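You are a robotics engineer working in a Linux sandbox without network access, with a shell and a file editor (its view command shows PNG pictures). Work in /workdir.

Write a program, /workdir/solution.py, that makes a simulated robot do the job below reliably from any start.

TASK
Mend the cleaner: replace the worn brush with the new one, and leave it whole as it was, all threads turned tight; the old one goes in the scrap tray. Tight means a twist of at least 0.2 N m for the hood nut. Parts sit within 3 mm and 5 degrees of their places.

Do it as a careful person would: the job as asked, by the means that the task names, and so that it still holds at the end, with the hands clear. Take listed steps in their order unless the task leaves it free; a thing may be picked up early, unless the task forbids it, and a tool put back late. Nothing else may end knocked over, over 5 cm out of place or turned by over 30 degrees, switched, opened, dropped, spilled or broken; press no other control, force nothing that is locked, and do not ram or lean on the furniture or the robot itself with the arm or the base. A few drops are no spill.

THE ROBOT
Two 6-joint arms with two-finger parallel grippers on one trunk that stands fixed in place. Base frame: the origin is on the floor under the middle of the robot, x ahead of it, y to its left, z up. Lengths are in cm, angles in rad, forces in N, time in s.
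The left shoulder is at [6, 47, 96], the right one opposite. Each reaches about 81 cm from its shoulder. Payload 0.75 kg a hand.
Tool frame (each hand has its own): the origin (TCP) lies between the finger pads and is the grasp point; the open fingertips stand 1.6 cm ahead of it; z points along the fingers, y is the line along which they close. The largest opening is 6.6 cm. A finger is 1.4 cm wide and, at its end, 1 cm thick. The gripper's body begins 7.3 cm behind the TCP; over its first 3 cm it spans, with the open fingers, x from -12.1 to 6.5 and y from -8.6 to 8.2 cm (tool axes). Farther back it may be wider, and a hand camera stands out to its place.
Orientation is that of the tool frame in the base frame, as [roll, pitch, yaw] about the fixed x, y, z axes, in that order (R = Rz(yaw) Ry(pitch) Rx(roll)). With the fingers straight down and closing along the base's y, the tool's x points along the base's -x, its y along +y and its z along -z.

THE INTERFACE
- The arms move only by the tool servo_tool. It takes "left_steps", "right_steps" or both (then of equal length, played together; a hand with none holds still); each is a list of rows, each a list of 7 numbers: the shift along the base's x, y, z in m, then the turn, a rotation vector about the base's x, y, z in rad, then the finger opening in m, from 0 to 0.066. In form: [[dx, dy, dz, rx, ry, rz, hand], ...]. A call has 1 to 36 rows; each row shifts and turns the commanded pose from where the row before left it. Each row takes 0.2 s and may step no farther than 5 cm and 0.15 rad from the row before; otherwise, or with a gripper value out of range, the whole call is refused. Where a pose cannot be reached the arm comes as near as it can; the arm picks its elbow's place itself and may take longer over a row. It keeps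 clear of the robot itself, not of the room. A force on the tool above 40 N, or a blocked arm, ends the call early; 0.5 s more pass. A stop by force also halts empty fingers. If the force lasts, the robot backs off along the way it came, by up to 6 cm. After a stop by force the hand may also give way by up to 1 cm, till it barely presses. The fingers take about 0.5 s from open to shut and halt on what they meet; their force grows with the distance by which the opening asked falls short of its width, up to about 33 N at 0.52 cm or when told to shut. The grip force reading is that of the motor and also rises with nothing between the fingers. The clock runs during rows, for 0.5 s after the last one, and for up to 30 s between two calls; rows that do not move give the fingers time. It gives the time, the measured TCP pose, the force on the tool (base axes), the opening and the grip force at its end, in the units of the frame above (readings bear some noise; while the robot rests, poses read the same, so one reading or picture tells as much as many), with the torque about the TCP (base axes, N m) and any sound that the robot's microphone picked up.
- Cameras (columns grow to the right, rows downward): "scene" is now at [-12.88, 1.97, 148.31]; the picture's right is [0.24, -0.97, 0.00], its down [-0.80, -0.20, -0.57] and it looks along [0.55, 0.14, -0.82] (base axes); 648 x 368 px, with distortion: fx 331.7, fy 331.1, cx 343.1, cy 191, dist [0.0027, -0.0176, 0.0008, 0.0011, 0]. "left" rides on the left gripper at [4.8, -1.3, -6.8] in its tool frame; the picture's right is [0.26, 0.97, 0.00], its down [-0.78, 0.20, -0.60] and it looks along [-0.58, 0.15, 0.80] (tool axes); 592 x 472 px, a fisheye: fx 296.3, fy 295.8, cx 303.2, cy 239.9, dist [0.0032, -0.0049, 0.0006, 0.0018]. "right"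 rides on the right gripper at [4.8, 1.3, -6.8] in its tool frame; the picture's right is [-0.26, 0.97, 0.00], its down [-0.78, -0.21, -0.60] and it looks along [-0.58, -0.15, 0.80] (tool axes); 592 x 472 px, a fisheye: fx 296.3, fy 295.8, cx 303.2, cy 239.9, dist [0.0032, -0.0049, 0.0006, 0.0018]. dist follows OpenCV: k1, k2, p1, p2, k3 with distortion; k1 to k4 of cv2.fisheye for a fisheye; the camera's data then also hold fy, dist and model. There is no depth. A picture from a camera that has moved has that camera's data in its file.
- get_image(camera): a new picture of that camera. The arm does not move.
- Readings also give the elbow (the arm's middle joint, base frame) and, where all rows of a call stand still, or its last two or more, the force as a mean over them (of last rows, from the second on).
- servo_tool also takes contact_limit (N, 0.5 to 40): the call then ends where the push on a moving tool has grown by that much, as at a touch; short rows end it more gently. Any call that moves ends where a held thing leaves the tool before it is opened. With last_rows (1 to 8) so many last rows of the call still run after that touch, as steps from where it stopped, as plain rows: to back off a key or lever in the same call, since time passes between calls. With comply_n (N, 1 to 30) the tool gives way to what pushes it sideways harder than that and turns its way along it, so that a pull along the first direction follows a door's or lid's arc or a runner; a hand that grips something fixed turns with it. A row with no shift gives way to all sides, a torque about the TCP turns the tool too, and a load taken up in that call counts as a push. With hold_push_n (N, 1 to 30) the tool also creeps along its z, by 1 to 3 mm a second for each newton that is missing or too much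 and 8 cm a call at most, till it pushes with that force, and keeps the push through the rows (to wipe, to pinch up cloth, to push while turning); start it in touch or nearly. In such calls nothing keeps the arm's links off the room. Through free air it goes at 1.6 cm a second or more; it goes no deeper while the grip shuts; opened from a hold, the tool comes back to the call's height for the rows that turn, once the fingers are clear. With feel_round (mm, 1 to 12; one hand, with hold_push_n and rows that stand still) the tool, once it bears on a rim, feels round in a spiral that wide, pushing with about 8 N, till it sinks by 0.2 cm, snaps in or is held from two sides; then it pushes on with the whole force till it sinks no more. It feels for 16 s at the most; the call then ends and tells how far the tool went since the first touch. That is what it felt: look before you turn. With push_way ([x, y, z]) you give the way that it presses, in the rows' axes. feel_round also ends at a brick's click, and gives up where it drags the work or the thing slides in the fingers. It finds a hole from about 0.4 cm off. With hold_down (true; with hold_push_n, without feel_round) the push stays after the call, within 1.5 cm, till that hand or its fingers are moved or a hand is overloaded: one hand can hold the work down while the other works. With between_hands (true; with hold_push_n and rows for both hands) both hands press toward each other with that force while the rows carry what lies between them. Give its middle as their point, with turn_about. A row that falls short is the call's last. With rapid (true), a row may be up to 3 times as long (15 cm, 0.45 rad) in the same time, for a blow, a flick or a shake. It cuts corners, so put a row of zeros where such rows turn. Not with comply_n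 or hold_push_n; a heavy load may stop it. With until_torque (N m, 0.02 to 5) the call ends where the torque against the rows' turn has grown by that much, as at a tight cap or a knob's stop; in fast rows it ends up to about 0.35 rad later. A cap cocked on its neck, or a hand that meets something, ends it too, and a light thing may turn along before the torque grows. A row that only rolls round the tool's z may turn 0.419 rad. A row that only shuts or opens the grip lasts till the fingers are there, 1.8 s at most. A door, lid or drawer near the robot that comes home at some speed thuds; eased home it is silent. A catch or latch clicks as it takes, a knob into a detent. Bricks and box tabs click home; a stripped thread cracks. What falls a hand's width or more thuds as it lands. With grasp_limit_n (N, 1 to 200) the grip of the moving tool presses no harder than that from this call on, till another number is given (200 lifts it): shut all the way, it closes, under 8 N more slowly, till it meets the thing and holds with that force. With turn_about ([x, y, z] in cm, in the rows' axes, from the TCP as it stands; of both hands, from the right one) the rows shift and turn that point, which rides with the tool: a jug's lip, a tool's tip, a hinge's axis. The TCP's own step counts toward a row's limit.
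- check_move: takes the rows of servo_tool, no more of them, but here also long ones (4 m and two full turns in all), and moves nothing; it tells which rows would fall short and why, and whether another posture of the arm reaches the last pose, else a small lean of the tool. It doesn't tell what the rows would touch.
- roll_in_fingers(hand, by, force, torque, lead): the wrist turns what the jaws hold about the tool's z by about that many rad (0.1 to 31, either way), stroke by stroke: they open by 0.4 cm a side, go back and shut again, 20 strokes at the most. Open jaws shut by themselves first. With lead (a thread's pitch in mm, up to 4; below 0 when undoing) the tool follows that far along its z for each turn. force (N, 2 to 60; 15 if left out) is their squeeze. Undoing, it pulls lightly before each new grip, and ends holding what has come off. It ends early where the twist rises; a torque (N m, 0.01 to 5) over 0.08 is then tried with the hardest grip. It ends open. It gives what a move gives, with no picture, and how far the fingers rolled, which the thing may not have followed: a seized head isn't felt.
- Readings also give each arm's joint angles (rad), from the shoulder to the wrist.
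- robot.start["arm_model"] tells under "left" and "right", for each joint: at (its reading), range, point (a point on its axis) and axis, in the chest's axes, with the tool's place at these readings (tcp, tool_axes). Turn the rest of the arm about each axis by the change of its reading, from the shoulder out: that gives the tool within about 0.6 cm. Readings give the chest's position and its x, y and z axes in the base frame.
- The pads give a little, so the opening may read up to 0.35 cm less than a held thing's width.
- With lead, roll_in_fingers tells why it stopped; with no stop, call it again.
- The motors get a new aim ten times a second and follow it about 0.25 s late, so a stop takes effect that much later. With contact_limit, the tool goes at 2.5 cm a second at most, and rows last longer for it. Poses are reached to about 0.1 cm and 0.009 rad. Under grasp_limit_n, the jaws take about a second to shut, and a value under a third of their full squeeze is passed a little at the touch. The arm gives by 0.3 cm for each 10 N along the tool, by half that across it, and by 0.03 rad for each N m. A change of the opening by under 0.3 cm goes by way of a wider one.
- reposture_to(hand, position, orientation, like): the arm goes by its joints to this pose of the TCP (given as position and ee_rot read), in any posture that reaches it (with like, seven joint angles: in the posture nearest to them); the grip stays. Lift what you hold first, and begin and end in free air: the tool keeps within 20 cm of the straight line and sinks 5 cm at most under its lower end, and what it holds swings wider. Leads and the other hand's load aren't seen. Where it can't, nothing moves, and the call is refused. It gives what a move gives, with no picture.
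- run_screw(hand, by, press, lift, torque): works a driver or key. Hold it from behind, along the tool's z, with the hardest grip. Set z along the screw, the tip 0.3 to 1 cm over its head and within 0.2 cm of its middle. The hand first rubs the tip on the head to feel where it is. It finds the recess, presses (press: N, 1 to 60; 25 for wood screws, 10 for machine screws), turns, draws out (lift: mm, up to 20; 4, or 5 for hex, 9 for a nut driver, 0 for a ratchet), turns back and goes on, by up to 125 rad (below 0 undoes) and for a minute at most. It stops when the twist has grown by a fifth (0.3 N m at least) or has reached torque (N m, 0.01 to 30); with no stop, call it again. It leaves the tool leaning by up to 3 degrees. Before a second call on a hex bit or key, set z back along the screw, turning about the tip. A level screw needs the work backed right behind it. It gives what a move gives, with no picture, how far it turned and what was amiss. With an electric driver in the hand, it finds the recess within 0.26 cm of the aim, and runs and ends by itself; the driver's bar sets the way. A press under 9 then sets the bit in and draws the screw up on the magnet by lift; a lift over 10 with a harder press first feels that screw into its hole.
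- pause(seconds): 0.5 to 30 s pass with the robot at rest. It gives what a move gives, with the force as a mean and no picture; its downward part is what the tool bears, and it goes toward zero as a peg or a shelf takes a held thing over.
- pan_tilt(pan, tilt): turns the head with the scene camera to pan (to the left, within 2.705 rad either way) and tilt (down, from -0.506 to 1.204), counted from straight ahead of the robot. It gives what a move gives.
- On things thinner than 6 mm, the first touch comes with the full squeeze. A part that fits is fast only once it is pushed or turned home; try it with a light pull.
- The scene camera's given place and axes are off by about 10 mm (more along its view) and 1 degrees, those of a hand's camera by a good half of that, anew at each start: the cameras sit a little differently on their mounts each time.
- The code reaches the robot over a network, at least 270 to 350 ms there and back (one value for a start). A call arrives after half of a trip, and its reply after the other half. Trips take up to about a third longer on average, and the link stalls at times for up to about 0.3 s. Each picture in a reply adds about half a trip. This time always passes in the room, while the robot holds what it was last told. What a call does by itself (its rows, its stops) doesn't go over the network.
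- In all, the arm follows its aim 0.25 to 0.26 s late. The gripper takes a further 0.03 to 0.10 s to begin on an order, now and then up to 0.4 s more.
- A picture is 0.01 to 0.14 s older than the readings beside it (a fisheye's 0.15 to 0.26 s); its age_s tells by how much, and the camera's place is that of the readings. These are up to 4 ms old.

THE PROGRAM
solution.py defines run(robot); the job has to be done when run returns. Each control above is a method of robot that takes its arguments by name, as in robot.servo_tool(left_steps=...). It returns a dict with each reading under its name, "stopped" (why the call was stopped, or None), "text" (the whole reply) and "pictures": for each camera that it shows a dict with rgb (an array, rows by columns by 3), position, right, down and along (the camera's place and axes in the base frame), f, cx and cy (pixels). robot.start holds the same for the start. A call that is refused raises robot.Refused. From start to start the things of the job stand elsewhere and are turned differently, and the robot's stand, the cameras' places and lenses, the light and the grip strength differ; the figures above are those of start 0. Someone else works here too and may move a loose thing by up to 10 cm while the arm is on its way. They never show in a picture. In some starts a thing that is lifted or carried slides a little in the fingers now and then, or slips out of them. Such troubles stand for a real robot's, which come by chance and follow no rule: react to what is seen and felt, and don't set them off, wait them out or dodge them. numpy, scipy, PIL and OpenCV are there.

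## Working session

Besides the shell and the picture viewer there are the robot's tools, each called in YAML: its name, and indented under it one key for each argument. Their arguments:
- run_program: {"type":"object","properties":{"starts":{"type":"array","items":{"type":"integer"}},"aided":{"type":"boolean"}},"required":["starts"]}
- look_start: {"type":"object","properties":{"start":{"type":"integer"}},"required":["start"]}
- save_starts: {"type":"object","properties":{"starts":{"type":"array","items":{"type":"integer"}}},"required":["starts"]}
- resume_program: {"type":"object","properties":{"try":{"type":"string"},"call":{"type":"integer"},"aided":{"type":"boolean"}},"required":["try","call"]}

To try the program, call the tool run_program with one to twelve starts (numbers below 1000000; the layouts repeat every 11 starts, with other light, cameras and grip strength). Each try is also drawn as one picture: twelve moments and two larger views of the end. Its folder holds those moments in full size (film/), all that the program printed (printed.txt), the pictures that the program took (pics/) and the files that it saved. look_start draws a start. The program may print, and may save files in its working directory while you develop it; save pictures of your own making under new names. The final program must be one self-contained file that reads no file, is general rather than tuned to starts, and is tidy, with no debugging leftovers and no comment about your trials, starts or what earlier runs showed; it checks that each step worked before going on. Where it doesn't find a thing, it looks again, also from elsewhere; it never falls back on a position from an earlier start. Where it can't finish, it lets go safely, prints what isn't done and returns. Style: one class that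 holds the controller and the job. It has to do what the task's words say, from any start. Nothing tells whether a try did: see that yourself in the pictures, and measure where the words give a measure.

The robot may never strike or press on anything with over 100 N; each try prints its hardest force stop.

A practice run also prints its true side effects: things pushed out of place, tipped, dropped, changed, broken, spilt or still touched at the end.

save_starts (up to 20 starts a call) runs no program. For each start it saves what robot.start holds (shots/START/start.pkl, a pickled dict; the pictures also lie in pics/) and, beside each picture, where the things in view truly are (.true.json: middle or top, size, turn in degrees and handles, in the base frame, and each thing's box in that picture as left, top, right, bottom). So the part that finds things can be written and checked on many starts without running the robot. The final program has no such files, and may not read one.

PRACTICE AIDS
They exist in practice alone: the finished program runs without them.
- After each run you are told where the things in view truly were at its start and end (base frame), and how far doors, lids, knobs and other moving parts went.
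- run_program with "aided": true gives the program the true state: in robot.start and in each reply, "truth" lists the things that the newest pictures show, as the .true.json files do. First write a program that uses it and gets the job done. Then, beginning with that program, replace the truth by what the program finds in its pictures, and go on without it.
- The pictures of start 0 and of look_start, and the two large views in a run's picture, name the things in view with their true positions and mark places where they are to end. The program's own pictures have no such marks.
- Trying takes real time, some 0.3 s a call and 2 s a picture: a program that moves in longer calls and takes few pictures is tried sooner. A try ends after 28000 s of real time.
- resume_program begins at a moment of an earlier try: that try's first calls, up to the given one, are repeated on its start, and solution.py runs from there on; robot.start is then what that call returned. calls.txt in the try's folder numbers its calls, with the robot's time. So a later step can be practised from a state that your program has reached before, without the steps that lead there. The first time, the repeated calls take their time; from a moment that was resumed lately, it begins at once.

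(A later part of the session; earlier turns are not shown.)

```bash
cd /workdir; cat dev/cfg.json; cat dev/build.sh; wc -l dev/*.py; sed -n 1,420p dev/mender.py
```

```text
{"truth":1,"drop":{"all":0.5},"span":[1,32],"until":13}
#!/bin/bash
cd /workdir && cat dev/geo.py dev/body.py > dev/mender.py && python3 -m pyflakes dev/mender.py 2>/dev/null || python3 -c "import sys; sys.path.insert(0,'/workdir/dev'); import mender"
    17 dev/b2.py
    20 dev/b3.py
    18 dev/b4.py
    14 dev/b5.py
    42 dev/ba.py
    70 dev/ba2.py
    35 dev/base.py
    11 dev/bias.py
  1065 dev/body.py
    58 dev/ctl.py
   140 dev/dbg.py
    29 dev/dims.py
     9 dev/ed.py
    20 dev/ex.py
    48 dev/fitcleaner.py
    40 dev/fitfinger.py
   182 dev/geo.py
    13 dev/handv.py
    20 dev/kin.py
  1247 dev/mender.py
    18 dev/mont.py
    11 dev/off.py
    16 dev/ortho.py
    16 dev/replay.py
     7 dev/showlog.py
    11 dev/slides.py
    13 dev/t1.py
    15 dev/t2.py
    12 dev/t3.py
    14 dev/t_first.py
    96 dev/vis.py
    25 dev/x_moves.py
    14 dev/x_tight.py
    13 dev/x_tight2.py
  3379 total
"""Mends a tip cleaner: takes it apart, swaps the worn brush for the new one and puts it together again."""
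from itertools import product
from types import SimpleNamespace

import cv2
import numpy as np
from numpy.linalg import inv, norm
from scipy.linalg import block_diag, eigh
from scipy.ndimage import gaussian_filter1d
from scipy.spatial import ConvexHull
from scipy.spatial.transform import Rotation

UP = np.array([0.0, 0.0, 1.0])


def frame(origin=(0, 0, 0), turn=(0, 0, 0)):
    """A 4 x 4 pose from an origin and a rotation vector."""
    pose = np.eye(4)
    pose[:3, :3] = cv2.Rodrigues(np.array(turn, float))[0]
    pose[:3, 3] = origin
    return pose


def upright(x=0.0, y=0.0, z=0.0, yaw=0.0):
    return frame((x, y, z), (0, 0, yaw))


def yaw_of(pose):
    return np.arctan2(pose[1, 0], pose[0, 0])


def from_axes(axes, origin):
    return frame(origin, Rotation.from_matrix(np.transpose(axes)).as_rotvec())


def apply(pose, points):
    return np.asarray(points) @ pose[:3, :3].T + pose[:3, 3]


def moved(pose, twist):
    """The pose shifted by twist[:3] and turned about its own origin by twist[3:]."""
    result = frame(turn=twist[3:]) @ pose
    result[:3, 3] = pose[:3, 3] + twist[:3]
    return result


def between(start, end):
    """The twist that moves one pose to another."""
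    turn = Rotation.from_matrix(end[:3, :3] @ start[:3, :3].T).as_rotvec()
    return np.r_[end[:3, 3] - start[:3, 3], turn]


def unit(vectors):
    return vectors / (norm(vectors, axis=-1, keepdims=True) + 1e-12)


def project(picture, points):
    """Pixels of points given in the camera's axes."""
    x, y, z = np.moveaxis(points, -1, 0)
    k = picture["dist"]
    radius = np.hypot(x, y) + 1e-9
    if picture["model"] == "fisheye":
        angle = np.arctan2(radius, z)
        scale = angle * np.polyval([k[3], k[2], k[1], k[0], 1], angle ** 2) / radius
    else:
        z = np.maximum(z, 0.5 * radius)
        scale = np.polyval([k[4], k[1], k[0], 1], (radius / z) ** 2) / z
    return np.stack([x * scale * picture["f"] + picture["cx"], y * scale * picture["fy"] + picture["cy"]], -1)


def sample(image, pixels, outside=0.0):
    pixels = np.asarray(pixels, np.float32)
    return cv2.remap(image, pixels[..., 0], pixels[..., 1], cv2.INTER_LINEAR, borderValue=outside)


def in_picture(picture, pixels, margin=6):
    size = np.array(picture["rgb"].shape[1::-1])
    inside = np.all((pixels > margin) & (pixels < size - margin), -1)
    if picture["model"] == "fisheye":
        inside &= norm(pixels - size / 2, axis=-1) < 0.515 * size[0]
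    return inside


def solid(corners, edges=np.zeros((0, 13)), side=None):
    """A convex piece: its corners, faces, edge samples and, if round, its side (radius, bottom, top, x).

    An edge sample is a point, its tangent, the normals of the two faces that meet there and a fillet radius.
    """
    corners = np.array(corners, float)
    faces = np.unique(ConvexHull(corners).equations.round(6), axis=0)
    return {"corners": corners, "faces": faces, "edges": edges, "side": side}


def rim(radius, z, x, facing, count):
    angles = np.arange(count) * 2 * np.pi / count
    out = np.c_[np.cos(angles), np.sin(angles), np.zeros(count)]
    return np.c_[out * radius + [x, 0, z], np.cross(UP, out), np.tile(facing * UP, (count, 1)), out, np.zeros(count)]


def bores(holes, z):
    rims = [rim(radius, z, x, 1, 12) for x, radius in holes]
    for edges in rims:
        edges[:, 9:12] = UP
    return rims


def drum(radius, bottom, top, x=0.0, bore=None):
    count = 28 if radius > 1 else 12
    rims = [rim(radius, top, x, 1, count), rim(radius, bottom, x, -1, count)]
    edges = np.vstack(rims + bores([(x, bore)] if bore else [], top))
    return solid(np.vstack(rims)[:, :3], edges, (radius, bottom, top, x))


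def block(length, width, bottom, top, fillet=0.0, holes=()):
    half = np.array([length, width, top - bottom]) / 2
    middle = UP * (top + bottom) / 2
    edges = bores(holes, top)
    for along, (first, second) in enumerate([(1, 2), (2, 0), (0, 1)]):
        count = max(2, int(round(half[along])) * 4)
        tangent = np.eye(3)[along]
        steps = np.linspace(-1, 1, count)[:, None] * tangent * (half[along] - fillet - 0.25)
        for a in (-np.eye(3)[first], np.eye(3)[first]):
            for b in (-np.eye(3)[second], np.eye(3)[second]):
                points = middle + (a + b) * (half - fillet) + steps
                edges.append(np.c_[points, np.tile([*tangent, *a, *b, fillet], (count, 1))])
    signs = np.array([[a, b, c] for a in (-1, 1) for b in (-1, 1) for c in (-1, 1)])
    return solid(middle + signs * half, np.vstack(edges))


def outline(piece, eye):
    """A piece's edges as seen from eye: points, tangents, outward directions, and which are seen, which bound it."""
    edges = piece["edges"]
    points, tangents, first, second, fillet = edges[:, :3], edges[:, 3:6], edges[:, 6:9], edges[:, 9:12], edges[:, 12:]
    rays = unit(eye - points)
    facing = np.c_[np.sum(first * rays, 1), np.sum(second * rays, 1)]
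    outward = unit(np.cross(tangents, rays))
    outward *= np.where(np.sum(outward * (first + second), 1) < 0, -1, 1)[:, None]
    bounding = (facing.max(1) > 0.03) & (facing.min(1) < 0.03)
    seen = bounding | ((facing.min(1) > 0.03) & (fillet[:, 0] == 0))
    points = points + fillet * outward
    if piece["side"]:
        radius, bottom, top, x = piece["side"]
        distance = np.hypot(eye[0] - x, eye[1])
        heights = np.linspace(bottom, top, 4 + 2 * int(top - bottom))[1:-1]
        angles = np.arctan2(eye[1], eye[0] - x) + np.repeat([-1, 1], len(heights)) * np.arccos(min(1, radius / distance))
        out = np.c_[np.cos(angles), np.sin(angles), 0 * angles]
        clear = np.full(len(out), distance > 1.5 * radius + 1)
        points = np.vstack([points, out * radius + [x, 0, 0] + np.tile(heights, 2)[:, None] * UP])
        tangents, outward = np.vstack([tangents, 0 * out + UP]), np.vstack([outward, out])
        seen, bounding = np.r_[seen, clear], np.r_[bounding, clear]
    return points, tangents, outward, seen, bounding


def screened(piece, eye, points, margin):
    """Which points the piece, grown by margin, hides from eye."""
    faces = piece["faces"]
    start = faces[:, :3] @ eye + faces[:, 3] - margin
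    slope = (points - eye) @ faces[:, :3].T
    crossing = -start / np.where(slope == 0, 1e-12, slope)
    enter = np.where(slope < 0, crossing, -np.inf).max(-1)
    leave = np.where(slope >= 0, crossing, np.inf).min(-1)
    return (enter < leave) & (enter < 1) & (leave > 0)


def match_edges(picture, points, tangents, outward, reach, dark_inside=False):
    """Looks across each edge (camera axes) for a step in colour: its offset in pixels, its weight, pixels per cm."""
    pixels = project(picture, points)
    along = unit(project(picture, points + 0.01 * tangents) - pixels)
    across = along[:, ::-1] * [-1, 1]
    scale = np.sum((project(picture, points + 0.01 * outward) - pixels) * across, 1) / 0.01
    across *= np.sign(scale)[:, None]
    offsets = np.arange(-reach - 2, reach + 2.1, 0.5)
    line = pixels[:, None] + offsets[:, None] * across[:, None]
    profile = sum(sample(picture["tone"], line + shift * along[:, None]) for shift in (-1, 0, 1)) / 3
    slope = 2 * gaussian_filter1d(profile, 1.2, axis=1, order=1)[:, 3:-3]
    strength = np.maximum(slope.sum(2), 0) / 3 ** 0.5 if dark_inside else norm(slope, axis=2)
    before, here, after, offsets = strength[:, :-2], strength[:, 1:-1], strength[:, 2:], offsets[4:-4]
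    peaks = (here > before) & (here >= after) & (here > 0.012)
    best = np.arange(len(points)), np.argmax(peaks * np.sqrt(here) * np.exp(-1.4 * (offsets / reach) ** 2), 1)
    before, here, after = before[best], here[best], after[best]
    offset = offsets[best[1]] + 0.25 * (before - after) / np.minimum(before - 2 * here + after, -1e-9)
    return np.where(peaks[best], offset, 0), peaks[best] * np.minimum(here / 0.06, 1), np.abs(scale)


def gap_between(first, second):
    """A lower bound of the distance between two pieces in the same axes."""
    return max((b["corners"] @ a["faces"][:, :3].T + a["faces"][:, 3]).min(0).max()
               for a, b in ((first, second), (second, first)))


def placed(piece, pose):
    normals = piece["faces"][:, :3] @ pose[:3, :3].T
    return {"corners": apply(pose, piece["corners"]),
            "faces": np.c_[normals, piece["faces"][:, 3] - normals @ pose[:3, 3]]}


def corners_of(thing):
    return np.vstack([piece["corners"] for piece in thing.pieces])


def cuboid(xs, ys, zs):
    return solid(list(product(xs, ys, zs)))


def grid(centre, reach, step):
    """Points round a centre, out to reach (x, y, z)."""
    axes = [np.arange(-round(r / step), round(r / step) + 1) * step for r in reach]
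    return np.stack(np.meshgrid(*axes), -1).reshape(-1, 3) + centre


def spread(*deviations):
    return np.diag(np.square(deviations))


# The cleaner's axes: origin on the bench under its middle, x along it, y towards the arm, z up. Lengths in cm.
STUD_X, STUD_TOP, SPINDLE_X, SPINDLE_TOP, CLEANER_TOP = 5.6, 12.0, 1.725, 9.9, 12.6
PITCH, THREAD = 0.1, 0.65
PULL, SEATED_TORQUE, TIGHT_TORQUE = 3.8, 0.14, 0.35

# seat: height of the underside when fitted; entry: that height when the holes meet their pins;
# width: across the grip; tips: height of the fingertips over the underside in the grip.
PARTS = {
    "base": dict(colour="grey", seat=0.0, pieces=[
        block(16.0, 8.4, -0.5, 4.3, fillet=0.55), cuboid((-10.3, 10.3), (-1.4, 1.4), (0, 0.4))] + [
        piece for side in (-1, 1) for piece in (
            drum(0.59, 4.3, 9.3, side * STUD_X), drum(0.25, 9.3, 11.95, side * STUD_X),
            drum(0.57, 4.3, 4.4, side * SPINDLE_X), drum(0.29, 4.4, 9.78, side * SPINDLE_X))]),
    "tray": dict(colour="gold", seat=0.0, round=False, pieces=[block(9.0, 9.0, 0, 2.5, fillet=0.3)]),
    "brush": dict(colour="gold", seat=4.4, entry=SPINDLE_TOP, width=1.5, tips=3.45, round=True,
                  pieces=[drum(1.5, 0, 2.97), drum(0.76, 2.97, 4.6, bore=0.38)]),
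    "worn brush": dict(colour="grey", seat=4.4, entry=SPINDLE_TOP, width=1.5, tips=3.45, round=True,
                       pieces=[drum(1.355, 0, 2.97), drum(0.76, 2.97, 4.6, bore=0.38)]),
    "bridge": dict(colour="grey", seat=9.3, entry=STUD_TOP, width=2.4, tips=0.15, round=False, pieces=[
        block(13.2, 2.42, 0, 0.8, holes=[(x, 0.35) for x in (-STUD_X, -SPINDLE_X, SPINDLE_X, STUD_X)] + [(0, 0.58)])]),
    "hood": dict(colour="grey", seat=4.3, entry=STUD_TOP - 5.8, width=5.2, tips=4.0, round=False, pieces=[
        block(14.6, 5.2, 0, 6.1, holes=[(-STUD_X, 0.375), (STUD_X, 0.375), (0, 0.8)])]),
    "guard": dict(colour="red", seat=10.4, entry=STUD_TOP, width=3.2, tips=0.15, round=False, pieces=[
        block(13.4, 3.2, 0, 0.8, holes=[(-STUD_X, 0.35), (STUD_X, 0.35), (0, 0.5)])]),
    "nut": dict(colour="grey", seat=11.2, entry=STUD_TOP, width=2.5, tips=0.5, round=True,
                pieces=[drum(1.26, 0.4, 1.4, bore=0.36), drum(0.65, 0, 0.4)]),
}

# The hand, in tool axes. A finger's y counts outward from its own face.
FINGERTIP = 1.6
HAND = [cuboid((-2.9, 2.9), (-8.6, 8.6), (-10.8, -7.3)), cuboid((2.9, 6.6), (-2.6, 0), (-10.2, -6.6)),
        cuboid((-12.1, -2.9), (-2.5, 2.5), (-15, -10)), cuboid((-3.8, 3.8), (-3.8, 3.8), (-23, -10.8))]
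FINGER_BULK = [[(x, y, 1.0) for x in (-0.8, 1.0) for y in (0, 1)]
               + [(x, y, z) for x in (-3.1, 3.1) for y in (0.5, 3) for z in (-5, -7.3)]]
FINGER_SHADE = [[(x, y, 1.62) for x in (-0.09, 0.91) for y in (0, 0.2)]
                + [(x, y, -4.6) for x in (-2.35, 2.25) for y in (0.6, 3)],
                [(x, y, z) for y in (0.6, 2.8) for x, z in (
                    (1.5, -2.6), (2.2, -3.0), (2.65, -3.8), (2.75, -7.5), (-2.3, -7.5), (-2.3, -4.6))]]
# A finger's outline in the hand's camera: from, to, outward, samples.
FINGER_EDGES = [((0.71, -0.007, 1.6), (0.11, -0.007, 1.6), (0, -1, 0), 8),
                ((-0.16, 0.016, 1.37), (-1.705, 0.458, -3.01), (-1, -1, 0), 30),
                ((0.946, 0.304, 1.355), (1.447, 1.358, -1.03), (0, 1, 1), 20)]

# The arm: its six joints among the seven readings; how far each sags, trails its command and gives for 1 N cm (rad).
JOINTS = [0, 1, 3, 4, 5, 6]
SAG = np.array([0.0, 21.0, 6.0, 0.0, 0.0, 0.0]) * 1e-3
FRICTION = np.array([2.7, 13.0, 4.4, 3.8, 4.5, 2.4]) * 1e-3
GIVE = np.array([10.0, 7.0, 5.5, 55.0, 18.0, 100.0]) * 1e-5
WRIST_TO_TCP, WRIST_REACH = 19.97, 59.0
OPEN, ROLL_SPAN = 6.6, 2.5
STANDBY = {"left": (30, 45, 112), "right": (25, -25, 108)}
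TRIES, STROKES = 5, 16
TIP_ERROR, HELD_MARGIN = 0.6, 0.2
FAIR_MATCH, GOOD_MATCH, SURE_MATCH, CLOSE_MATCH = 0.45, 0.65, 0.75, 0.85
DOWN = frame(turn=(0, np.pi, 0))
ASIDE = upright(20, 9, 22) @ DOWN

# How far a thing may be from where it is thought to be, by where it is: shifts (cm) and turns (rad).
PLAY = {"fixed": spread(*[0.002] * 3, *[1e-4] * 3), "cleaner": spread(0.06, 0.06, 0.04, 0.002, 0.002, 0.008),
        "bench": spread(1.0, 1.0, 0.1, 0.005, 0.005, 0.2), "hand": spread(0.4, 0.05, 0.4, 0.015, 0.03, 0.02)}
BENCH = grid((0, 0, 0), (32, 24, 0), 1.0)
# Places from which to look over the bench: x, y and the wrist's roll.
LOOKOUTS = [(4, 2, 1.0), (-12, 8, 1.0), (18, 8, 1.0), (0, 6, -0.8), (0, 0, 2.4), (-14, 0, 2.4), (14, 2, 2.4), (-4, 2, -2.2)]


class Mender:
    """Changes the cleaner's worn brush with the left arm, guided by the hand's camera."""

    def __init__(self, robot):
        self.robot = robot
        self.reading = robot.start
        model = robot.start["arm_model"]["left"]
        chest = np.array(robot.start["chest position"])
        self.zero = np.array(model["at"])[JOINTS]
        self.limits = np.array(model["range"])[JOINTS]
        self.pivots = np.array(model["point"])[JOINTS] + chest
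        self.axes = unit(np.array(model["axis"])[JOINTS])
        self.tool = from_axes(model["tool_axes"], model["tcp"] + chest)
        self.mount = inv(self.tool) @ self.given_pose(robot.start["pictures"]["left"])
        self.opening = OPEN
        self.command, self.aim = self.joints, self.forward(self.joints)[0]
        self.drive = np.array([np.zeros(6), SAG, FRICTION])
        self.drive_doubt = spread(*[0.1] * 3, *[0.004] * 3, *(0.002 + 0.2 * SAG), *(0.3 * FRICTION))
        self.reset_model(np.eye(4))
        self.things, self.held = [], None
        self.free = np.zeros(len(BENCH), bool)
        self.base = self.add("base", "fixed")
        self.hood, self.guard, self.bridge = (self.add(kind, "cleaner") for kind in ("hood", "guard", "bridge"))
        self.nuts = [self.add("nut", "cleaner", x) for x in (-STUD_X, STUD_X)]
        self.brushes = [self.add("brush", "cleaner", x) for x in (-SPINDLE_X, SPINDLE_X)]
        self.new_brush, self.tray = self.add("brush", None), self.add("tray", None)

    def reset_model(self, stand):
        """Starts the arm's model afresh from a rough pose of the robot in the cleaner's axes."""
        self.stand = self.head = stand
        self.offsets, self.flange, self.last_seen_from = np.zeros(6), np.eye(4), self.joints
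        self.doubt = spread(0.01, *[0.03] * 4, 0.02, 1.5, 1.5, 1.5, 0.04, *[0.04] * 3, *[0.004] * 3)

    def add(self, kind, place, x=0.0):
        thing = SimpleNamespace(kind=kind, place=place, spread=PLAY.get(place), parking=None, **PARTS[kind])
        thing.pose = thing.prior = thing.home = upright(x, 0, thing.seat)
        self.things.append(thing)
        return thing

    def note(self, thing, place, pose):
        """Notes where a thing is. The pose of one in the hand is in tool axes."""
        thing.place, thing.pose, thing.prior, thing.spread = place, pose, pose, PLAY.get(place)
        if place == "hand" or thing is self.held:
            self.held = thing if place == "hand" else None

    # ---- Kinematics

    @property
    def joints(self):
        return np.array(self.reading["left_joint angles"])[JOINTS]

    @property
    def hand(self):
        return self.kinematics(self.joints)[0]

    def forward(self, joints):
        """The tool's pose in the base frame as the motors have it, with each joint's axis and pivot."""
        chain, axes, pivots = np.eye(4), [], []
        for axis, pivot, angle in zip(self.axes, self.pivots, joints - self.zero):
            axes.append(chain[:3, :3] @ axis)
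            pivots.append(apply(chain, pivot))
            link = frame(turn=axis * angle)
            link[:3, 3] = pivot - link[:3, :3] @ pivot
            chain = chain @ link
        return chain @ self.tool, np.array(axes), np.array(pivots)

    def kinematics(self, joints, point=(0, 0, 0)):
        """The tool's true pose in the cleaner's axes, and the Jacobian of a point on it."""
        pose, axes, pivots = self.forward(joints + self.offsets)
        pose = self.stand @ pose @ self.flange
        axes = axes @ self.stand[:3, :3].T
        return pose, np.c_[np.cross(axes, apply(pose, point) - apply(self.stand, pivots)), axes].T

    def solve(self, goal, joints):
        """Joint angles for a pose, or None where the arm can't take it."""
        for _ in range(40):
            pose, jacobian = self.kinematics(joints)
            error = between(pose, goal)
            if norm(error) < 1e-4:
                return joints if np.all(np.abs(joints - self.limits.mean(1)) < np.ptp(self.limits, 1) / 2 - 0.05) else None
            step = np.linalg.solve(jacobian, error)
            joints = joints + step / max(1, np.abs(step[:5]).max() / 0.2)
            joints[2] = max(joints[2], 0.1)
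            joints[5] = (joints[5] + np.pi) % (2 * np.pi) - np.pi
        return None

    def within_reach(self, pose):
        """The pose, leaned towards the shoulder as far as the reach needs, about the grip or the held part's holes."""
        pivot = np.array([0, 0, FINGERTIP - 0.4])
        if self.held:
            pivot = apply(self.held.pose, UP * (STUD_TOP - self.held.entry if self.held.kind == "hood" else 0))
        centre = apply(pose, pivot)
        for _ in range(60):
            arm = apply(pose, -WRIST_TO_TCP * UP) - apply(self.stand, self.pivots[1])
            excess = norm(arm) - WRIST_REACH
            if excess < 0.005:
                break
            turn = unit(np.cross(pose[:3, 2], arm)) * min(excess / 25, 0.1)
            pose = frame(centre, turn) @ frame(-centre) @ pose
        return pose

    # ---- Motion

    def loads(self, joints):
        """The share of its full sag that each joint shows: the shoulder's grows as the arm stretches."""
        return np.array([1, norm((self.forward(joints)[2][4] - self.pivots[1])[:2]) / WRIST_REACH, 1, 1, 1, 1])

    def aim_for(self, joints):
        """The pose to command so that the arm, but for friction, rests at these joint angles."""
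        drift, sag, _ = self.drive
        return moved(self.forward(joints - sag * self.loads(joints))[0], -drift)

    def send(self, commands, **options):
        """Plays joint commands, one a row. Tells whether they ran to the end."""
        for first in range(0, len(commands), 36):
            rows = []
            for self.command in commands[first:first + 36]:
                aim = self.aim_for(self.command)
                step, self.aim = between(self.aim, aim), aim
                rows.append([*(step[:3] / 100).tolist(), *step[3:].tolist(), self.opening / 100])
            self.reading = self.robot.servo_tool(left_steps=rows, **options)
            if self.reading["stopped"]:
                self.command, self.aim = self.joints, self.aim_for(self.joints)
                self.drive_doubt[:6, :6] += spread(0.2, 0.2, 0.6, 0.015, 0.015, 0.01)
                return False
        return True

    def follow(self, path, free=True):
        """Leads each joint along a path by as much as its friction holds it back, then lets it rest there."""
        path = np.array([self.joints, *path])
        steps = np.diff(path, axis=0)
        ways = np.sign(steps) * (np.abs(steps).sum(0) > 0.25 * FRICTION)
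        led = list(path[1:] + ways * self.drive[2])
        finished = self.send([path[0] + ways[0] * self.drive[2], *led, led[-1], led[-1], path[-1]])
        if self.held and not self.is_holding():
            raise RuntimeError(f"the {self.held.kind} left the fingers")
        if not finished:
            raise RuntimeError(self.reading["stopped"])
        if free:
            self.learn_drive(path[-1], ways[-1], np.abs(path[-1] - path[0]))
```

```bash
cd /workdir; sed -n 420,850p dev/mender.py
```

```text
    def learn_drive(self, goal, ways, travel):
        """Corrects the estimates of drift, sag and friction by where a move in free air ended (a Kalman filter)."""
        pose, axes, pivots = self.forward(goal)
        jacobian = np.c_[np.cross(axes, pose[:3, 3] - pivots), axes].T
        effects = np.c_[np.eye(6), jacobian * self.loads(goal), -jacobian * ways]
        self.drive_doubt += spread(*[0.015 + 0.1 * travel[:3].max()] * 3, *[0.0004] * 3, *(0.003 * travel[:5]), 0, *(0.01 * FRICTION))
        noise = spread(*[0.045] * 3, *[0.002] * 3) + jacobian @ spread(*(0.4 * FRICTION)) @ jacobian.T
        gain = self.drive_doubt @ effects.T @ inv(effects @ self.drive_doubt @ effects.T + noise)
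        self.drive += (gain @ between(pose, self.forward(self.joints)[0])).reshape(3, 6)
        self.drive[2] = np.clip(self.drive[2], 0.5 * FRICTION, 1.6 * FRICTION)
        self.drive_doubt -= gain @ effects @ self.drive_doubt

    def joints_for(self, pose, seed=None):
        joints = self.solve(self.within_reach(pose), self.joints if seed is None else seed)
        if joints is None:
            raise RuntimeError("a pose is out of the arm's reach")
        return joints

    @staticmethod
    def eased(rows):
        """Shares of a way, one a row, that start and end gently and step by 1 / rows at most."""
        count = int(np.ceil(rows)) + 2
        speeds = np.minimum(np.minimum(np.arange(1, count + 1), np.arange(count, 0, -1)), 3)
        return np.cumsum(speeds) / speeds.sum()

    def glide(self, goal, pace=1.5, free=True):
        """Moves along a straight line, by pace cm a row at most."""
        start = self.hand
        twist = between(start, goal)
        path = [self.joints]
        for share in self.eased(max(norm(twist[:3]) / pace, norm(twist[3:]) / 0.08)):
            path.append(self.joints_for(moved(start, twist * share), path[-1]))
        self.follow(path[1:], free)

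    def settle(self, goal, aside=0.12, height=0.12):
        """Glides to a pose until the hand is within the given errors (cm) of it."""
        for attempt in range(9):
            error = between(self.hand, self.within_reach(goal))
            slack = 1 + max(0, attempt - 3) / 5
            if norm(error[:2]) < aside * slack and abs(error[2]) < height * slack and norm(error[3:]) < 0.02 * slack:
                return
            self.glide(goal)
        raise RuntimeError("the hand didn't get to its place")

    def swing(self, goal):
        """Moves to a pose by the joints, which keeps the wrist's roll within its range."""
        start, end, path = self.joints, self.joints_for(goal), []
        if abs(end[5] - start[5]) > 1:
            path = [np.r_[start[:5], start[5] + (end[5] - start[5]) * share] for share in self.eased(abs(end[5] - start[5]) / 0.4)]
            start = path[-1]
        change = np.abs(end - start)
        rows = max(norm(goal[:3, 3] - self.hand[:3, 3]) / 3, norm(change[[0, 3, 5]], 1) / 0.12, change.max() / 0.1)
        self.follow(path + [start + (end - start) * share for share in self.eased(rows)])

    def at_safe_height(self, pose):
        """The pose, raised until the fingers and what they hold pass over the cleaner."""
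        lowest = apply(pose, FINGERTIP * UP)[2]
        if self.held:
            lowest = min(lowest, apply(pose @ self.held.pose, corners_of(self.held))[:, 2].min())
        return frame(UP * max(0, CLEANER_TOP + 2 - lowest)) @ pose

    def rise(self):
        raised = self.at_safe_height(self.hand)
        if raised[2, 3] > self.hand[2, 3] + 0.5:
            self.glide(raised, free=False)

    def travel(self, goal):
        """Goes up, across and down to a pose."""
        self.rise()
        raised = self.at_safe_height(goal)
        self.swing(raised)
        if raised[2, 3] > goal[2, 3]:
            self.glide(goal, pace=2.5)

    def set_fingers(self, opening):
        self.opening = min(opening, OPEN)
        self.reading = self.robot.servo_tool(left_steps=[[0.0] * 6 + [self.opening / 100]])

    def is_holding(self, thing=None):
        return self.opening == 0 and -0.5 < self.reading["left_finger_gap"] - (thing or self.held).width < 0.35

    def roll(self, angle, step=0.4, **options):
        """Rolls the wrist to an angle. Tells whether it got there."""
        start = self.command
        rows = int(np.ceil(abs(angle - start[5]) / step))
        return self.send([np.r_[start[:5], roll] for roll in np.linspace(start[5], angle, rows + 1)], **options)

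    def stand_by(self, side):
        """Takes an arm out of the way, fingers down. This also makes its commanded pose known."""
        self.reading = self.robot.reposture_to(hand=side, position=list(STANDBY[side]), orientation=[np.pi, 0.0, np.pi],
                                               like=self.reading[f"{side}_joint angles"])
        if side == "left":
            self.command, self.aim = self.joints, frame(STANDBY[side]) @ DOWN

    # ---- Seeing

    @staticmethod
    def given_pose(picture):
        return from_axes([picture["right"], picture["down"], picture["along"]], picture["position"])

    def take_picture(self, camera="left"):
        picture = dict(self.robot.get_image(camera=camera)["pictures"][camera])
        picture["tone"] = np.sqrt(picture["rgb"].astype(np.float32) / 255 + 0.01)
        picture["pose"] = self.hand @ self.mount if camera == "left" else self.head @ self.given_pose(picture)
        return picture

    @staticmethod
    def fingers(shapes, opening):
        return [solid((np.array(shape) + [0, opening / 2, 0]) * [1, side, 1]) for shape in shapes for side in (-1, 1)]

    def hand_in(self, picture):
        return picture["pose"] @ inv(self.mount) if picture and picture["model"] == "fisheye" else self.hand

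    def world_pose(self, thing, picture=None):
        return self.hand_in(picture) @ thing.pose if thing is self.held else thing.pose

    def screens(self, picture):
        """Every piece that may hide another in a picture: its owner, the piece, its pose and a margin."""
        found = [(thing, piece, self.world_pose(thing, picture), -0.03)
                 for thing in self.things if thing.place for piece in thing.pieces]
        if picture["model"] == "fisheye":
            fingers = self.fingers(FINGER_SHADE, self.reading["left_finger_gap"])
            return found + [(None, piece, self.hand_in(picture), 0.1) for piece in fingers]
        return found + [(None, piece, self.hand, 0.5) for piece in HAND + self.fingers(FINGER_BULK, self.opening)]

    def colours(self, picture, *ignore):
        """How red, gold, grey or like the bench each pixel is; NaN where something known is in front."""
        logs = np.log(cv2.GaussianBlur(picture["rgb"].astype(np.float32), (0, 0), 0.7) + 8)
        hidden = ~in_picture(picture, np.moveaxis(np.indices(logs.shape[:2])[::-1], 0, -1), margin=2)
        known = np.zeros(hidden.shape, np.uint8)
        for owner, piece, pose, _ in self.screens(picture):
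            corners = apply(inv(picture["pose"]) @ pose, piece["corners"])
            if owner is None or (not any(owner is thing for thing in ignore) and corners[:, 2].min() > 0):
                pixels = project(picture, np.linspace(corners[:, None], corners, 5).reshape(-1, 3))
                cv2.fillConvexPoly(known, cv2.convexHull(pixels.round().astype(np.int32)), 1)
        logs[hidden | (known > 0)] = np.nan
        red = np.clip((logs[..., 0] - logs[..., 1] - 0.45) / 0.2, 0, 1)
        gold = np.clip((logs[..., 1] - logs[..., 2] - 0.35) / 0.2, 0, 1) * (1 - red)
        around = self.seen_at(picture, logs, BENCH[np.all(np.abs(BENCH) < (24, 16, 1), 1)])
        around = np.vstack([around[np.isfinite(around[:, 0])], np.log([100, 130, 150])])
        warmth = around[:, 0] - around[:, 2]
        bench = np.median(around[warmth <= np.quantile(warmth, 0.2) + 0.1], 0).astype(np.float32)
        warmer, greener, darker = np.moveaxis((logs - bench) @ np.float32([[1, -0.5, 0], [0, 1, -1], [-1, -0.5, 0]]), -1, 0)
        other = np.clip(np.max([(warmer - 0.08) / 0.14, (greener - 0.12) / 0.1, (darker - 0.7) / 0.3], 0), 0, 1)
        return {"red": red, "gold": gold, "grey": other * (1 - red) * (1 - gold), "bench": 1 - other}

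    @staticmethod
    def seen_at(picture, image, points):
        pixels = project(picture, apply(inv(picture["pose"]), points))
        return sample(image, pixels.reshape(len(points), -1, 2), (np.nan,) * 3).reshape(pixels.shape[:-1] + image.shape[2:])

    def search(self, picture, image, piece, centres, attitudes):
        """The pose at which a piece's outline best parts its colour in image from the rest, with its score."""
        best, depth = (0.0, None), 0.35 if picture["model"] == "fisheye" else 0.55
        nearby = cv2.dilate(np.nan_to_num(image), np.ones((15, 15)))
        probes = grid(piece["corners"].mean(0), (1, 1, 0), 1) * [*[np.ptp(piece["corners"], 0)[:2].min() / 3] * 2, 1]
        centres = centres[np.any(self.seen_at(picture, nearby, centres[:, None] + probes) > 0.5, 1)]
        cells = np.unique(np.round(centres / 6), axis=0, return_inverse=True)[1].ravel()
        for cell, attitude in product(np.unique(cells), attitudes):
            spots = centres[cells == cell]
            points, _, outward, _, bounding = outline(piece, apply(inv(frame(spots.mean(0)) @ attitude), picture["pose"][:3, 3]))
            points, outward = points[bounding], outward[bounding]
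            inner, outer = (self.seen_at(picture, image, spots[:, None] + apply(attitude, points + side * depth * outward))
                            for side in (-1, 1))
            contrast = inner - outer
            weights = outward[:, :2] ** 2 / np.sum(outward[:, :2] ** 2, 0)
            scores = np.mean(np.nan_to_num(contrast) @ weights / np.maximum(np.isfinite(contrast) @ weights, 0.6), 1)
            if scores.max() > best[0]:
                best = scores.max(), frame(spots[scores >= scores.max() - 0.01].mean(0)) @ attitude
        return best

    def fit(self, picture, camera_spread, things, first_reach, prior=None):
        """Fits the camera's pose and those of the things to their edges, sought within first_reach pixels.

        Returns the camera's spread and the match: the share of the edges found, for the direction in which it is least.
        """
        priors = [picture["pose"] if prior is None else prior] + [thing.prior for thing in things]
        firmness = block_diag(*map(inv, [camera_spread] + [thing.spread for thing in things]))
        for reach in [*np.geomspace(first_reach, 2, 3 + int(first_reach / 3)).round(), 2]:
            poses = [picture["pose"]] + [thing.pose for thing in things]
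            normal, pull = firmness.copy(), firmness @ np.concatenate([*map(between, poses, priors)])
            screens, eye = self.screens(picture), picture["pose"][:3, 3]
            shown, found = 2.0 * np.eye(2), np.eye(2)
            for index, thing in enumerate(things, 1):
                pose = self.world_pose(thing, picture)
                points, tangents, outward = self.visible_edges(picture, thing, pose, screens)
                if not len(points):
                    continue
                view = inv(picture["pose"]) @ pose
                offset, weight, scale = match_edges(
                    picture, apply(view, points), tangents @ view[:3, :3].T, outward @ view[:3, :3].T, reach)
                hits = outward[(weight > 0.25) & (np.abs(offset) < 1.3), :2]
                shown, found = shown + outward[:, :2].T @ outward[:, :2], found + hits.T @ hits
                rows = np.zeros((len(points), len(pull)))
                push = outward @ thing.pose[:3, :3].T
                rows[:, 6 * index:6 * index + 6] = np.c_[push, np.cross(points @ thing.pose[:3, :3].T, push)]
                if thing is not self.held:
                    rows[:, :6] = -np.c_[push, np.cross(apply(pose, points) - eye, push)]
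                rows *= scale[:, None]
                weight = weight / (1 + (offset / max(0.6, reach / 3)) ** 2) / max(1.0, reach / 3) ** 2
                normal += rows.T @ (rows * weight[:, None])
                pull += rows.T @ (weight * offset)
            covariance = inv(normal)
            twists = (covariance @ pull).reshape(-1, 6)
            picture["pose"] = moved(picture["pose"], twists[0])
            for thing, twist in zip(things, twists[1:]):
                thing.pose = moved(thing.pose, twist)
        return covariance[:6, :6], eigh(found, shown)[0][0]

    def fit_cleaner(self, picture, camera_spread, first_reach, prior=None, shifts=((0, 0, 0),)):
        """Fits the camera to the cleaner and the parts on it, from the best of some shifted starts."""
        marks = [thing for thing in self.things if thing.place in ("fixed", "cleaner")]
        start, fits = picture["pose"], []
        for shift in shifts:
            picture["pose"] = frame(shift) @ start
            for thing in marks:
                thing.pose = thing.prior
            after, match = self.fit(picture, camera_spread, marks, first_reach, prior)
            fits.append((match, after, picture["pose"], [thing.pose for thing in marks]))
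            if match > CLOSE_MATCH:
                break
        picture["match"], after, picture["pose"], poses = max(fits, key=lambda fit: fit[0])
        for thing, pose in zip(marks, poses):
            thing.pose = pose
        return after

    @staticmethod
    def visible_edges(picture, thing, pose, screens):
        """Points, tangents and outward directions, in the thing's axes, of those of its edges that the picture shows."""
        eye = picture["pose"][:3, 3]
        parts = [outline(piece, apply(inv(pose), eye)) for piece in thing.pieces]
        points, tangents, outward, seen, _ = map(np.concatenate, zip(*parts))
        owners = np.repeat([id(piece) for piece in thing.pieces], [len(part[0]) for part in parts])
        world = apply(pose, points)
        seen &= in_picture(picture, project(picture, apply(inv(picture["pose"]), world)))
        if thing.kind in ("base", "hood"):
            seen &= points[:, 2] > 0.6
        for owner, piece, place, margin in screens:
            check = seen & ((owner is not thing) | (owners != id(piece)))
            if owner and owner is not thing and owner.place == "hand":
                margin = HELD_MARGIN
            seen[check] = ~screened(piece, apply(inv(place), eye), apply(inv(place), world[check]), margin)
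        return points[seen], tangents[seen], outward[seen]

    def calibrate_camera(self):
        """Finds how the camera sits on the hand from the outlines of the fingers at several openings."""
        views = []
        for opening in (5.0, 3.5, 2.0, OPEN):
            self.set_fingers(opening)
            edges = []
            for side, (index, (start, end, outward, count)) in product((-1, 1), enumerate(FINGER_EDGES)):
                if side > 0 or index == 2 or opening > (6.0, 3.4)[index]:
                    points = np.linspace(start, end, count) + [0, opening / 2, 0]
                    edges.append(np.c_[points, np.tile([*unit(points[1] - points[0]), *outward], (count, 1))]
                                 * np.tile([1, side, 1], 3))
            views.append((self.take_picture(), np.split(np.vstack(edges), 3, axis=1)))
        given, prior = self.mount, inv(spread(0.8, 0.8, 0.8, 0.02, 0.02, 0.02))
        for reach in (45, 35, 25, 15, 8, 5, 3, 2, 2):
            normal, pull, found = prior.copy(), prior @ between(self.mount, given), []
            for picture, (points, tangents, outward) in views:
                rays, turn = points - self.mount[:3, 3], self.mount[:3, :3]
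                across = unit(np.cross(tangents, rays))
                across *= np.sign(np.sum(across * outward, 1))[:, None]
                offset, weight, scale = match_edges(picture, rays @ turn, tangents @ turn, across @ turn, reach, True)
                found.append((weight > 0.25) & (np.abs(offset) < 1))
                rows = -np.c_[across, np.cross(rays, across)] * scale[:, None]
                weight = weight / (1 + (offset / max(0.5, reach / 3)) ** 2) / max(0.7, reach / 3) ** 2
                normal += rows.T @ (rows * weight[:, None])
                pull += rows.T @ (weight * offset)
            self.mount = moved(self.mount, np.linalg.solve(normal, pull))
        if np.concatenate(found).mean() < 0.6:
            self.mount = given
            raise RuntimeError("the fingers weren't made out in the hand's camera")

    def look(self, reach=7, picture=None):
        """Measures the cleaner and the held part in a new picture, and corrects the arm's model by it.

        The model is a Kalman filter over the joints' offsets, the robot's stand and the hand's seat on the wrist.
        """
        picture = picture or self.take_picture()
        self.doubt[:6, :6] += spread(*(0.0005 + 0.004 * np.abs(self.joints - self.last_seen_from)))
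        self.last_seen_from = self.joints
        hand, jacobian = self.kinematics(self.joints, self.mount[:3, 3])
        expected, axes = hand @ self.mount, hand[:3, :3].T
        effects = np.c_[jacobian, np.eye(6)[:, :3], np.r_[np.cross(UP, expected[:3, 3]), UP],
                        np.c_[axes, 0 * axes].T, np.c_[np.cross(axes, expected[:3, 3] - hand[:3, 3]), axes].T]
        before = effects @ self.doubt @ effects.T + spread(*[0.03] * 3, *[0.0012] * 3)
        after = self.fit_cleaner(picture, before, reach, expected)
        if picture["match"] < FAIR_MATCH:
            picture["pose"] = expected
            after = self.fit_cleaner(picture, before, 2 * reach)
        if picture["match"] < FAIR_MATCH:
            picture["pose"] = expected
        else:
            gain = self.doubt @ effects.T @ inv(before)
            change = gain @ between(expected, picture["pose"])
            self.doubt -= gain @ (before - after) @ gain.T
            self.offsets += change[:6]
            self.stand = upright(*change[6:10]) @ self.stand
            self.flange = self.flange @ frame(change[10:13], change[13:])
        if self.held:
            self.measure_held(picture)
        return picture

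    def measure_held(self, picture):
        """Fits the held part's pose in the fingers, also where it has slid."""
        thing, start, fits = self.held, self.held.pose, []
        for along, deeper in product((0, -0.5, 0.5), (0, 0.4, 0.8)):
            thing.pose = frame((along, 0, deeper)) @ start
            fits.append((self.fit(picture, PLAY["fixed"], [thing], 10)[1], thing.pose))
            if fits[-1][0] > GOOD_MATCH:
                break
        thing.match, pose = max(fits, key=lambda fit: fit[0])
        thing.pose = pose if thing.match > FAIR_MATCH else start

    # ---- Finding

    def find_cleaner(self):
        """Finds the cleaner from the head, then closely from the hand. Failing that, tries from other places."""
        pan, tilt = self.robot.start["head pan, tilt"]
        for turn in (0.0, 0.15, -0.15, 0.5, -0.5, 0.9, -0.9):
            if turn:
                self.stand_by("left")
                self.robot.pan_tilt(pan=pan + turn, tilt=tilt)
            if self.sight_cleaner_from_head() and self.sight_cleaner_from_hand(np.clip(4 * turn, -1, 1)):
                return
        raise RuntimeError("the cleaner wasn't found")

    def sight_cleaner_from_head(self):
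        """Tries the largest red patches for the guard, and sets the cleaner's axes by the one whose edges fit."""
        picture = self.take_picture("scene")
        given = picture["pose"] = self.given_pose(picture)
        red = self.colours(picture, *self.things)["red"]
        _, _, stats, middles = cv2.connectedComponentsWithStats((red > 0.5).astype(np.uint8))
        for u, v in middles[1:][np.argsort(-stats[1:, cv2.CC_STAT_AREA])[:4]]:
            picture["pose"] = given
            ray = np.array([(u - picture["cx"]) / picture["f"], (v - picture["cy"]) / picture["fy"], 1])
            centres = apply(given, np.arange(60, 130, 3)[:, None] * ray)[:, None] + grid(-0.4 * UP, (0.8, 0.8, 0), 0.4)
            score, pose = self.search(picture, red, self.guard.pieces[0], centres.reshape(-1, 3),
                                      [upright(yaw=yaw) for yaw in np.arange(0, np.pi, 0.1)])
            if score < 0.4:
                continue
            if apply(inv(pose), self.pivots[1])[1] < 0:
                pose = pose @ upright(yaw=np.pi)
            picture["pose"] = self.guard.home @ inv(pose) @ given
            self.fit_cleaner(picture, spread(20, 20, 20, 1e-4, 1e-4, 0.2), 6, shifts=np.outer((0, -1.5, 1.5), (1, 0, 0)))
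            if picture["match"] > FAIR_MATCH:
                self.reset_model(picture["pose"] @ inv(given))
                return True
        return False

    def sight_cleaner_from_hand(self, turn):
        """Corrects the cleaner's axes by the guard, then calibrates the arm's model on several views of the cleaner."""
        self.swing(upright(-5, 3, CLEANER_TOP + 10, turn) @ DOWN)
        picture = self.take_picture()
        centres = grid(self.guard.home[:3, 3], (7, 7, 0), 0.5)[:, None] + grid(0, (0, 0, 6), 1)
        score, pose = self.search(picture, self.colours(picture, *self.things)["red"], self.guard.pieces[0],
                                  centres.reshape(-1, 3), [upright(yaw=yaw) for yaw in np.linspace(-0.24, 0.24, 9)])
        if score < 0.3:
            return False
        picture["pose"] = self.guard.home @ inv(pose) @ picture["pose"]
        ray = unit(self.guard.home[:3, 3] - picture["pose"][:3, 3])
        shifts = [depth * ray + (x, 0, 0) for depth, x in product((1.5, 0, 3, -1.5), sorted(np.linspace(-3, 3, 11), key=abs))]
        self.fit_cleaner(picture, spread(3, 3, 3, 0.06, 0.06, 0.06), 14, shifts=shifts)
        if picture["match"] < GOOD_MATCH:
            return False
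        seen = picture["pose"] @ inv(self.mount)
        self.stand = frame(seen[:3, 3] - self.hand[:3, 3]) @ self.stand
        shifts = self.kinematics(self.joints)[1][:3]
        self.doubt[:6, :6] = inv(inv(self.doubt[:6, :6]) + shifts.T @ shifts / TIP_ERROR ** 2)
        self.look(picture=picture)
        for x, y, z, yaw in ((-3, -1, 6, 1.2), (3, -1, 5, 2.2), (-3, 4, 4, -0.8)):
            self.swing(upright(x, y, CLEANER_TOP + z, yaw) @ DOWN)
            picture = self.look(reach=10)
            if picture["match"] < GOOD_MATCH:
                self.glide(frame(UP * 5) @ self.hand)
                return False
        return True

    def scene_view(self):
        """A picture from the head with the arm out of the way. The head's pose is fitted to the cleaner anew."""
        self.travel(ASIDE)
        picture = self.take_picture("scene")
        self.fit_cleaner(picture, spread(1.2, 1.2, 1.2, 0.015, 0.015, 0.015), 3, self.stand @ self.given_pose(picture))
        if picture["match"] > FAIR_MATCH:
            self.head = picture["pose"] @ inv(self.given_pose(picture))
        picture["pose"] = self.head @ self.given_pose(picture)
        return picture

    def map_bench(self, picture):
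        """Notes where a picture from the head shows the bench bare, and where not."""
        bare = self.seen_at(picture, self.colours(picture)["bench"], BENCH)
        self.free = np.where(np.isnan(bare), self.free, bare > 0.5)

    def try_at(self, thing, place, pose, picture):
        """Supposes a thing at a pose, fits it to a picture from there and tells the match."""
        self.note(thing, place, pose)
        thing.match = self.fit(picture, PLAY["fixed"], [thing], 7 if picture["model"] == "fisheye" else 3)[1]
        return thing.match

    def guesses(self, thing, picture):
        """Poses that a loose thing may have by a picture: the known one, one near it, one anywhere on the bench."""
        place, known = thing.place, thing.pose
        areas = [(grid((0, 0, 0), (32, 24, 0), 0.4), np.pi / 2)]
        if place == "bench":
            yield known
            areas.insert(0, (grid(known[:3, 3] * [1, 1, 0], (1.5, 1.5, 0), 0.25), 0.2))
        image = self.colours(picture, thing)[thing.colour]
        for centres, turn in areas:
            centres = centres[np.any(np.abs(centres[:, :2]) > corners_of(self.base).max(0)[:2] + [-1.5, 0.8], 1)]
            yaws = yaw_of(known) + (np.zeros(1) if thing.round else np.linspace(-turn, turn, 1 + int(turn * 20)))
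            score, pose = self.search(picture, image, thing.pieces[0], centres, [upright(yaw=yaw) for yaw in yaws])
            if score > 0.45:
                yield pose

    def spot(self, thing, picture):
        """Seeks a loose thing in a picture. Tells whether it is seen."""
        place, known, fits = thing.place, thing.pose, []
        for pose in self.guesses(thing, picture):
            fits.append((self.try_at(thing, "bench", pose, picture), thing.pose))
            if thing.match > SURE_MATCH:
                break
        thing.match, pose = max(fits, key=lambda fit: fit[0], default=(0, None))
        self.note(thing, *(("bench", pose) if thing.match > FAIR_MATCH else (place, known)))
        return thing.match > FAIR_MATCH

    def retrace(self, thing):
        """Looks whether a part that has left the fingers has fallen back on its pins."""
        self.travel(self.at_safe_height(thing.home @ self.grip_pose(thing)))
        if self.try_at(thing, "cleaner", thing.home, self.look()) > GOOD_MATCH:
```

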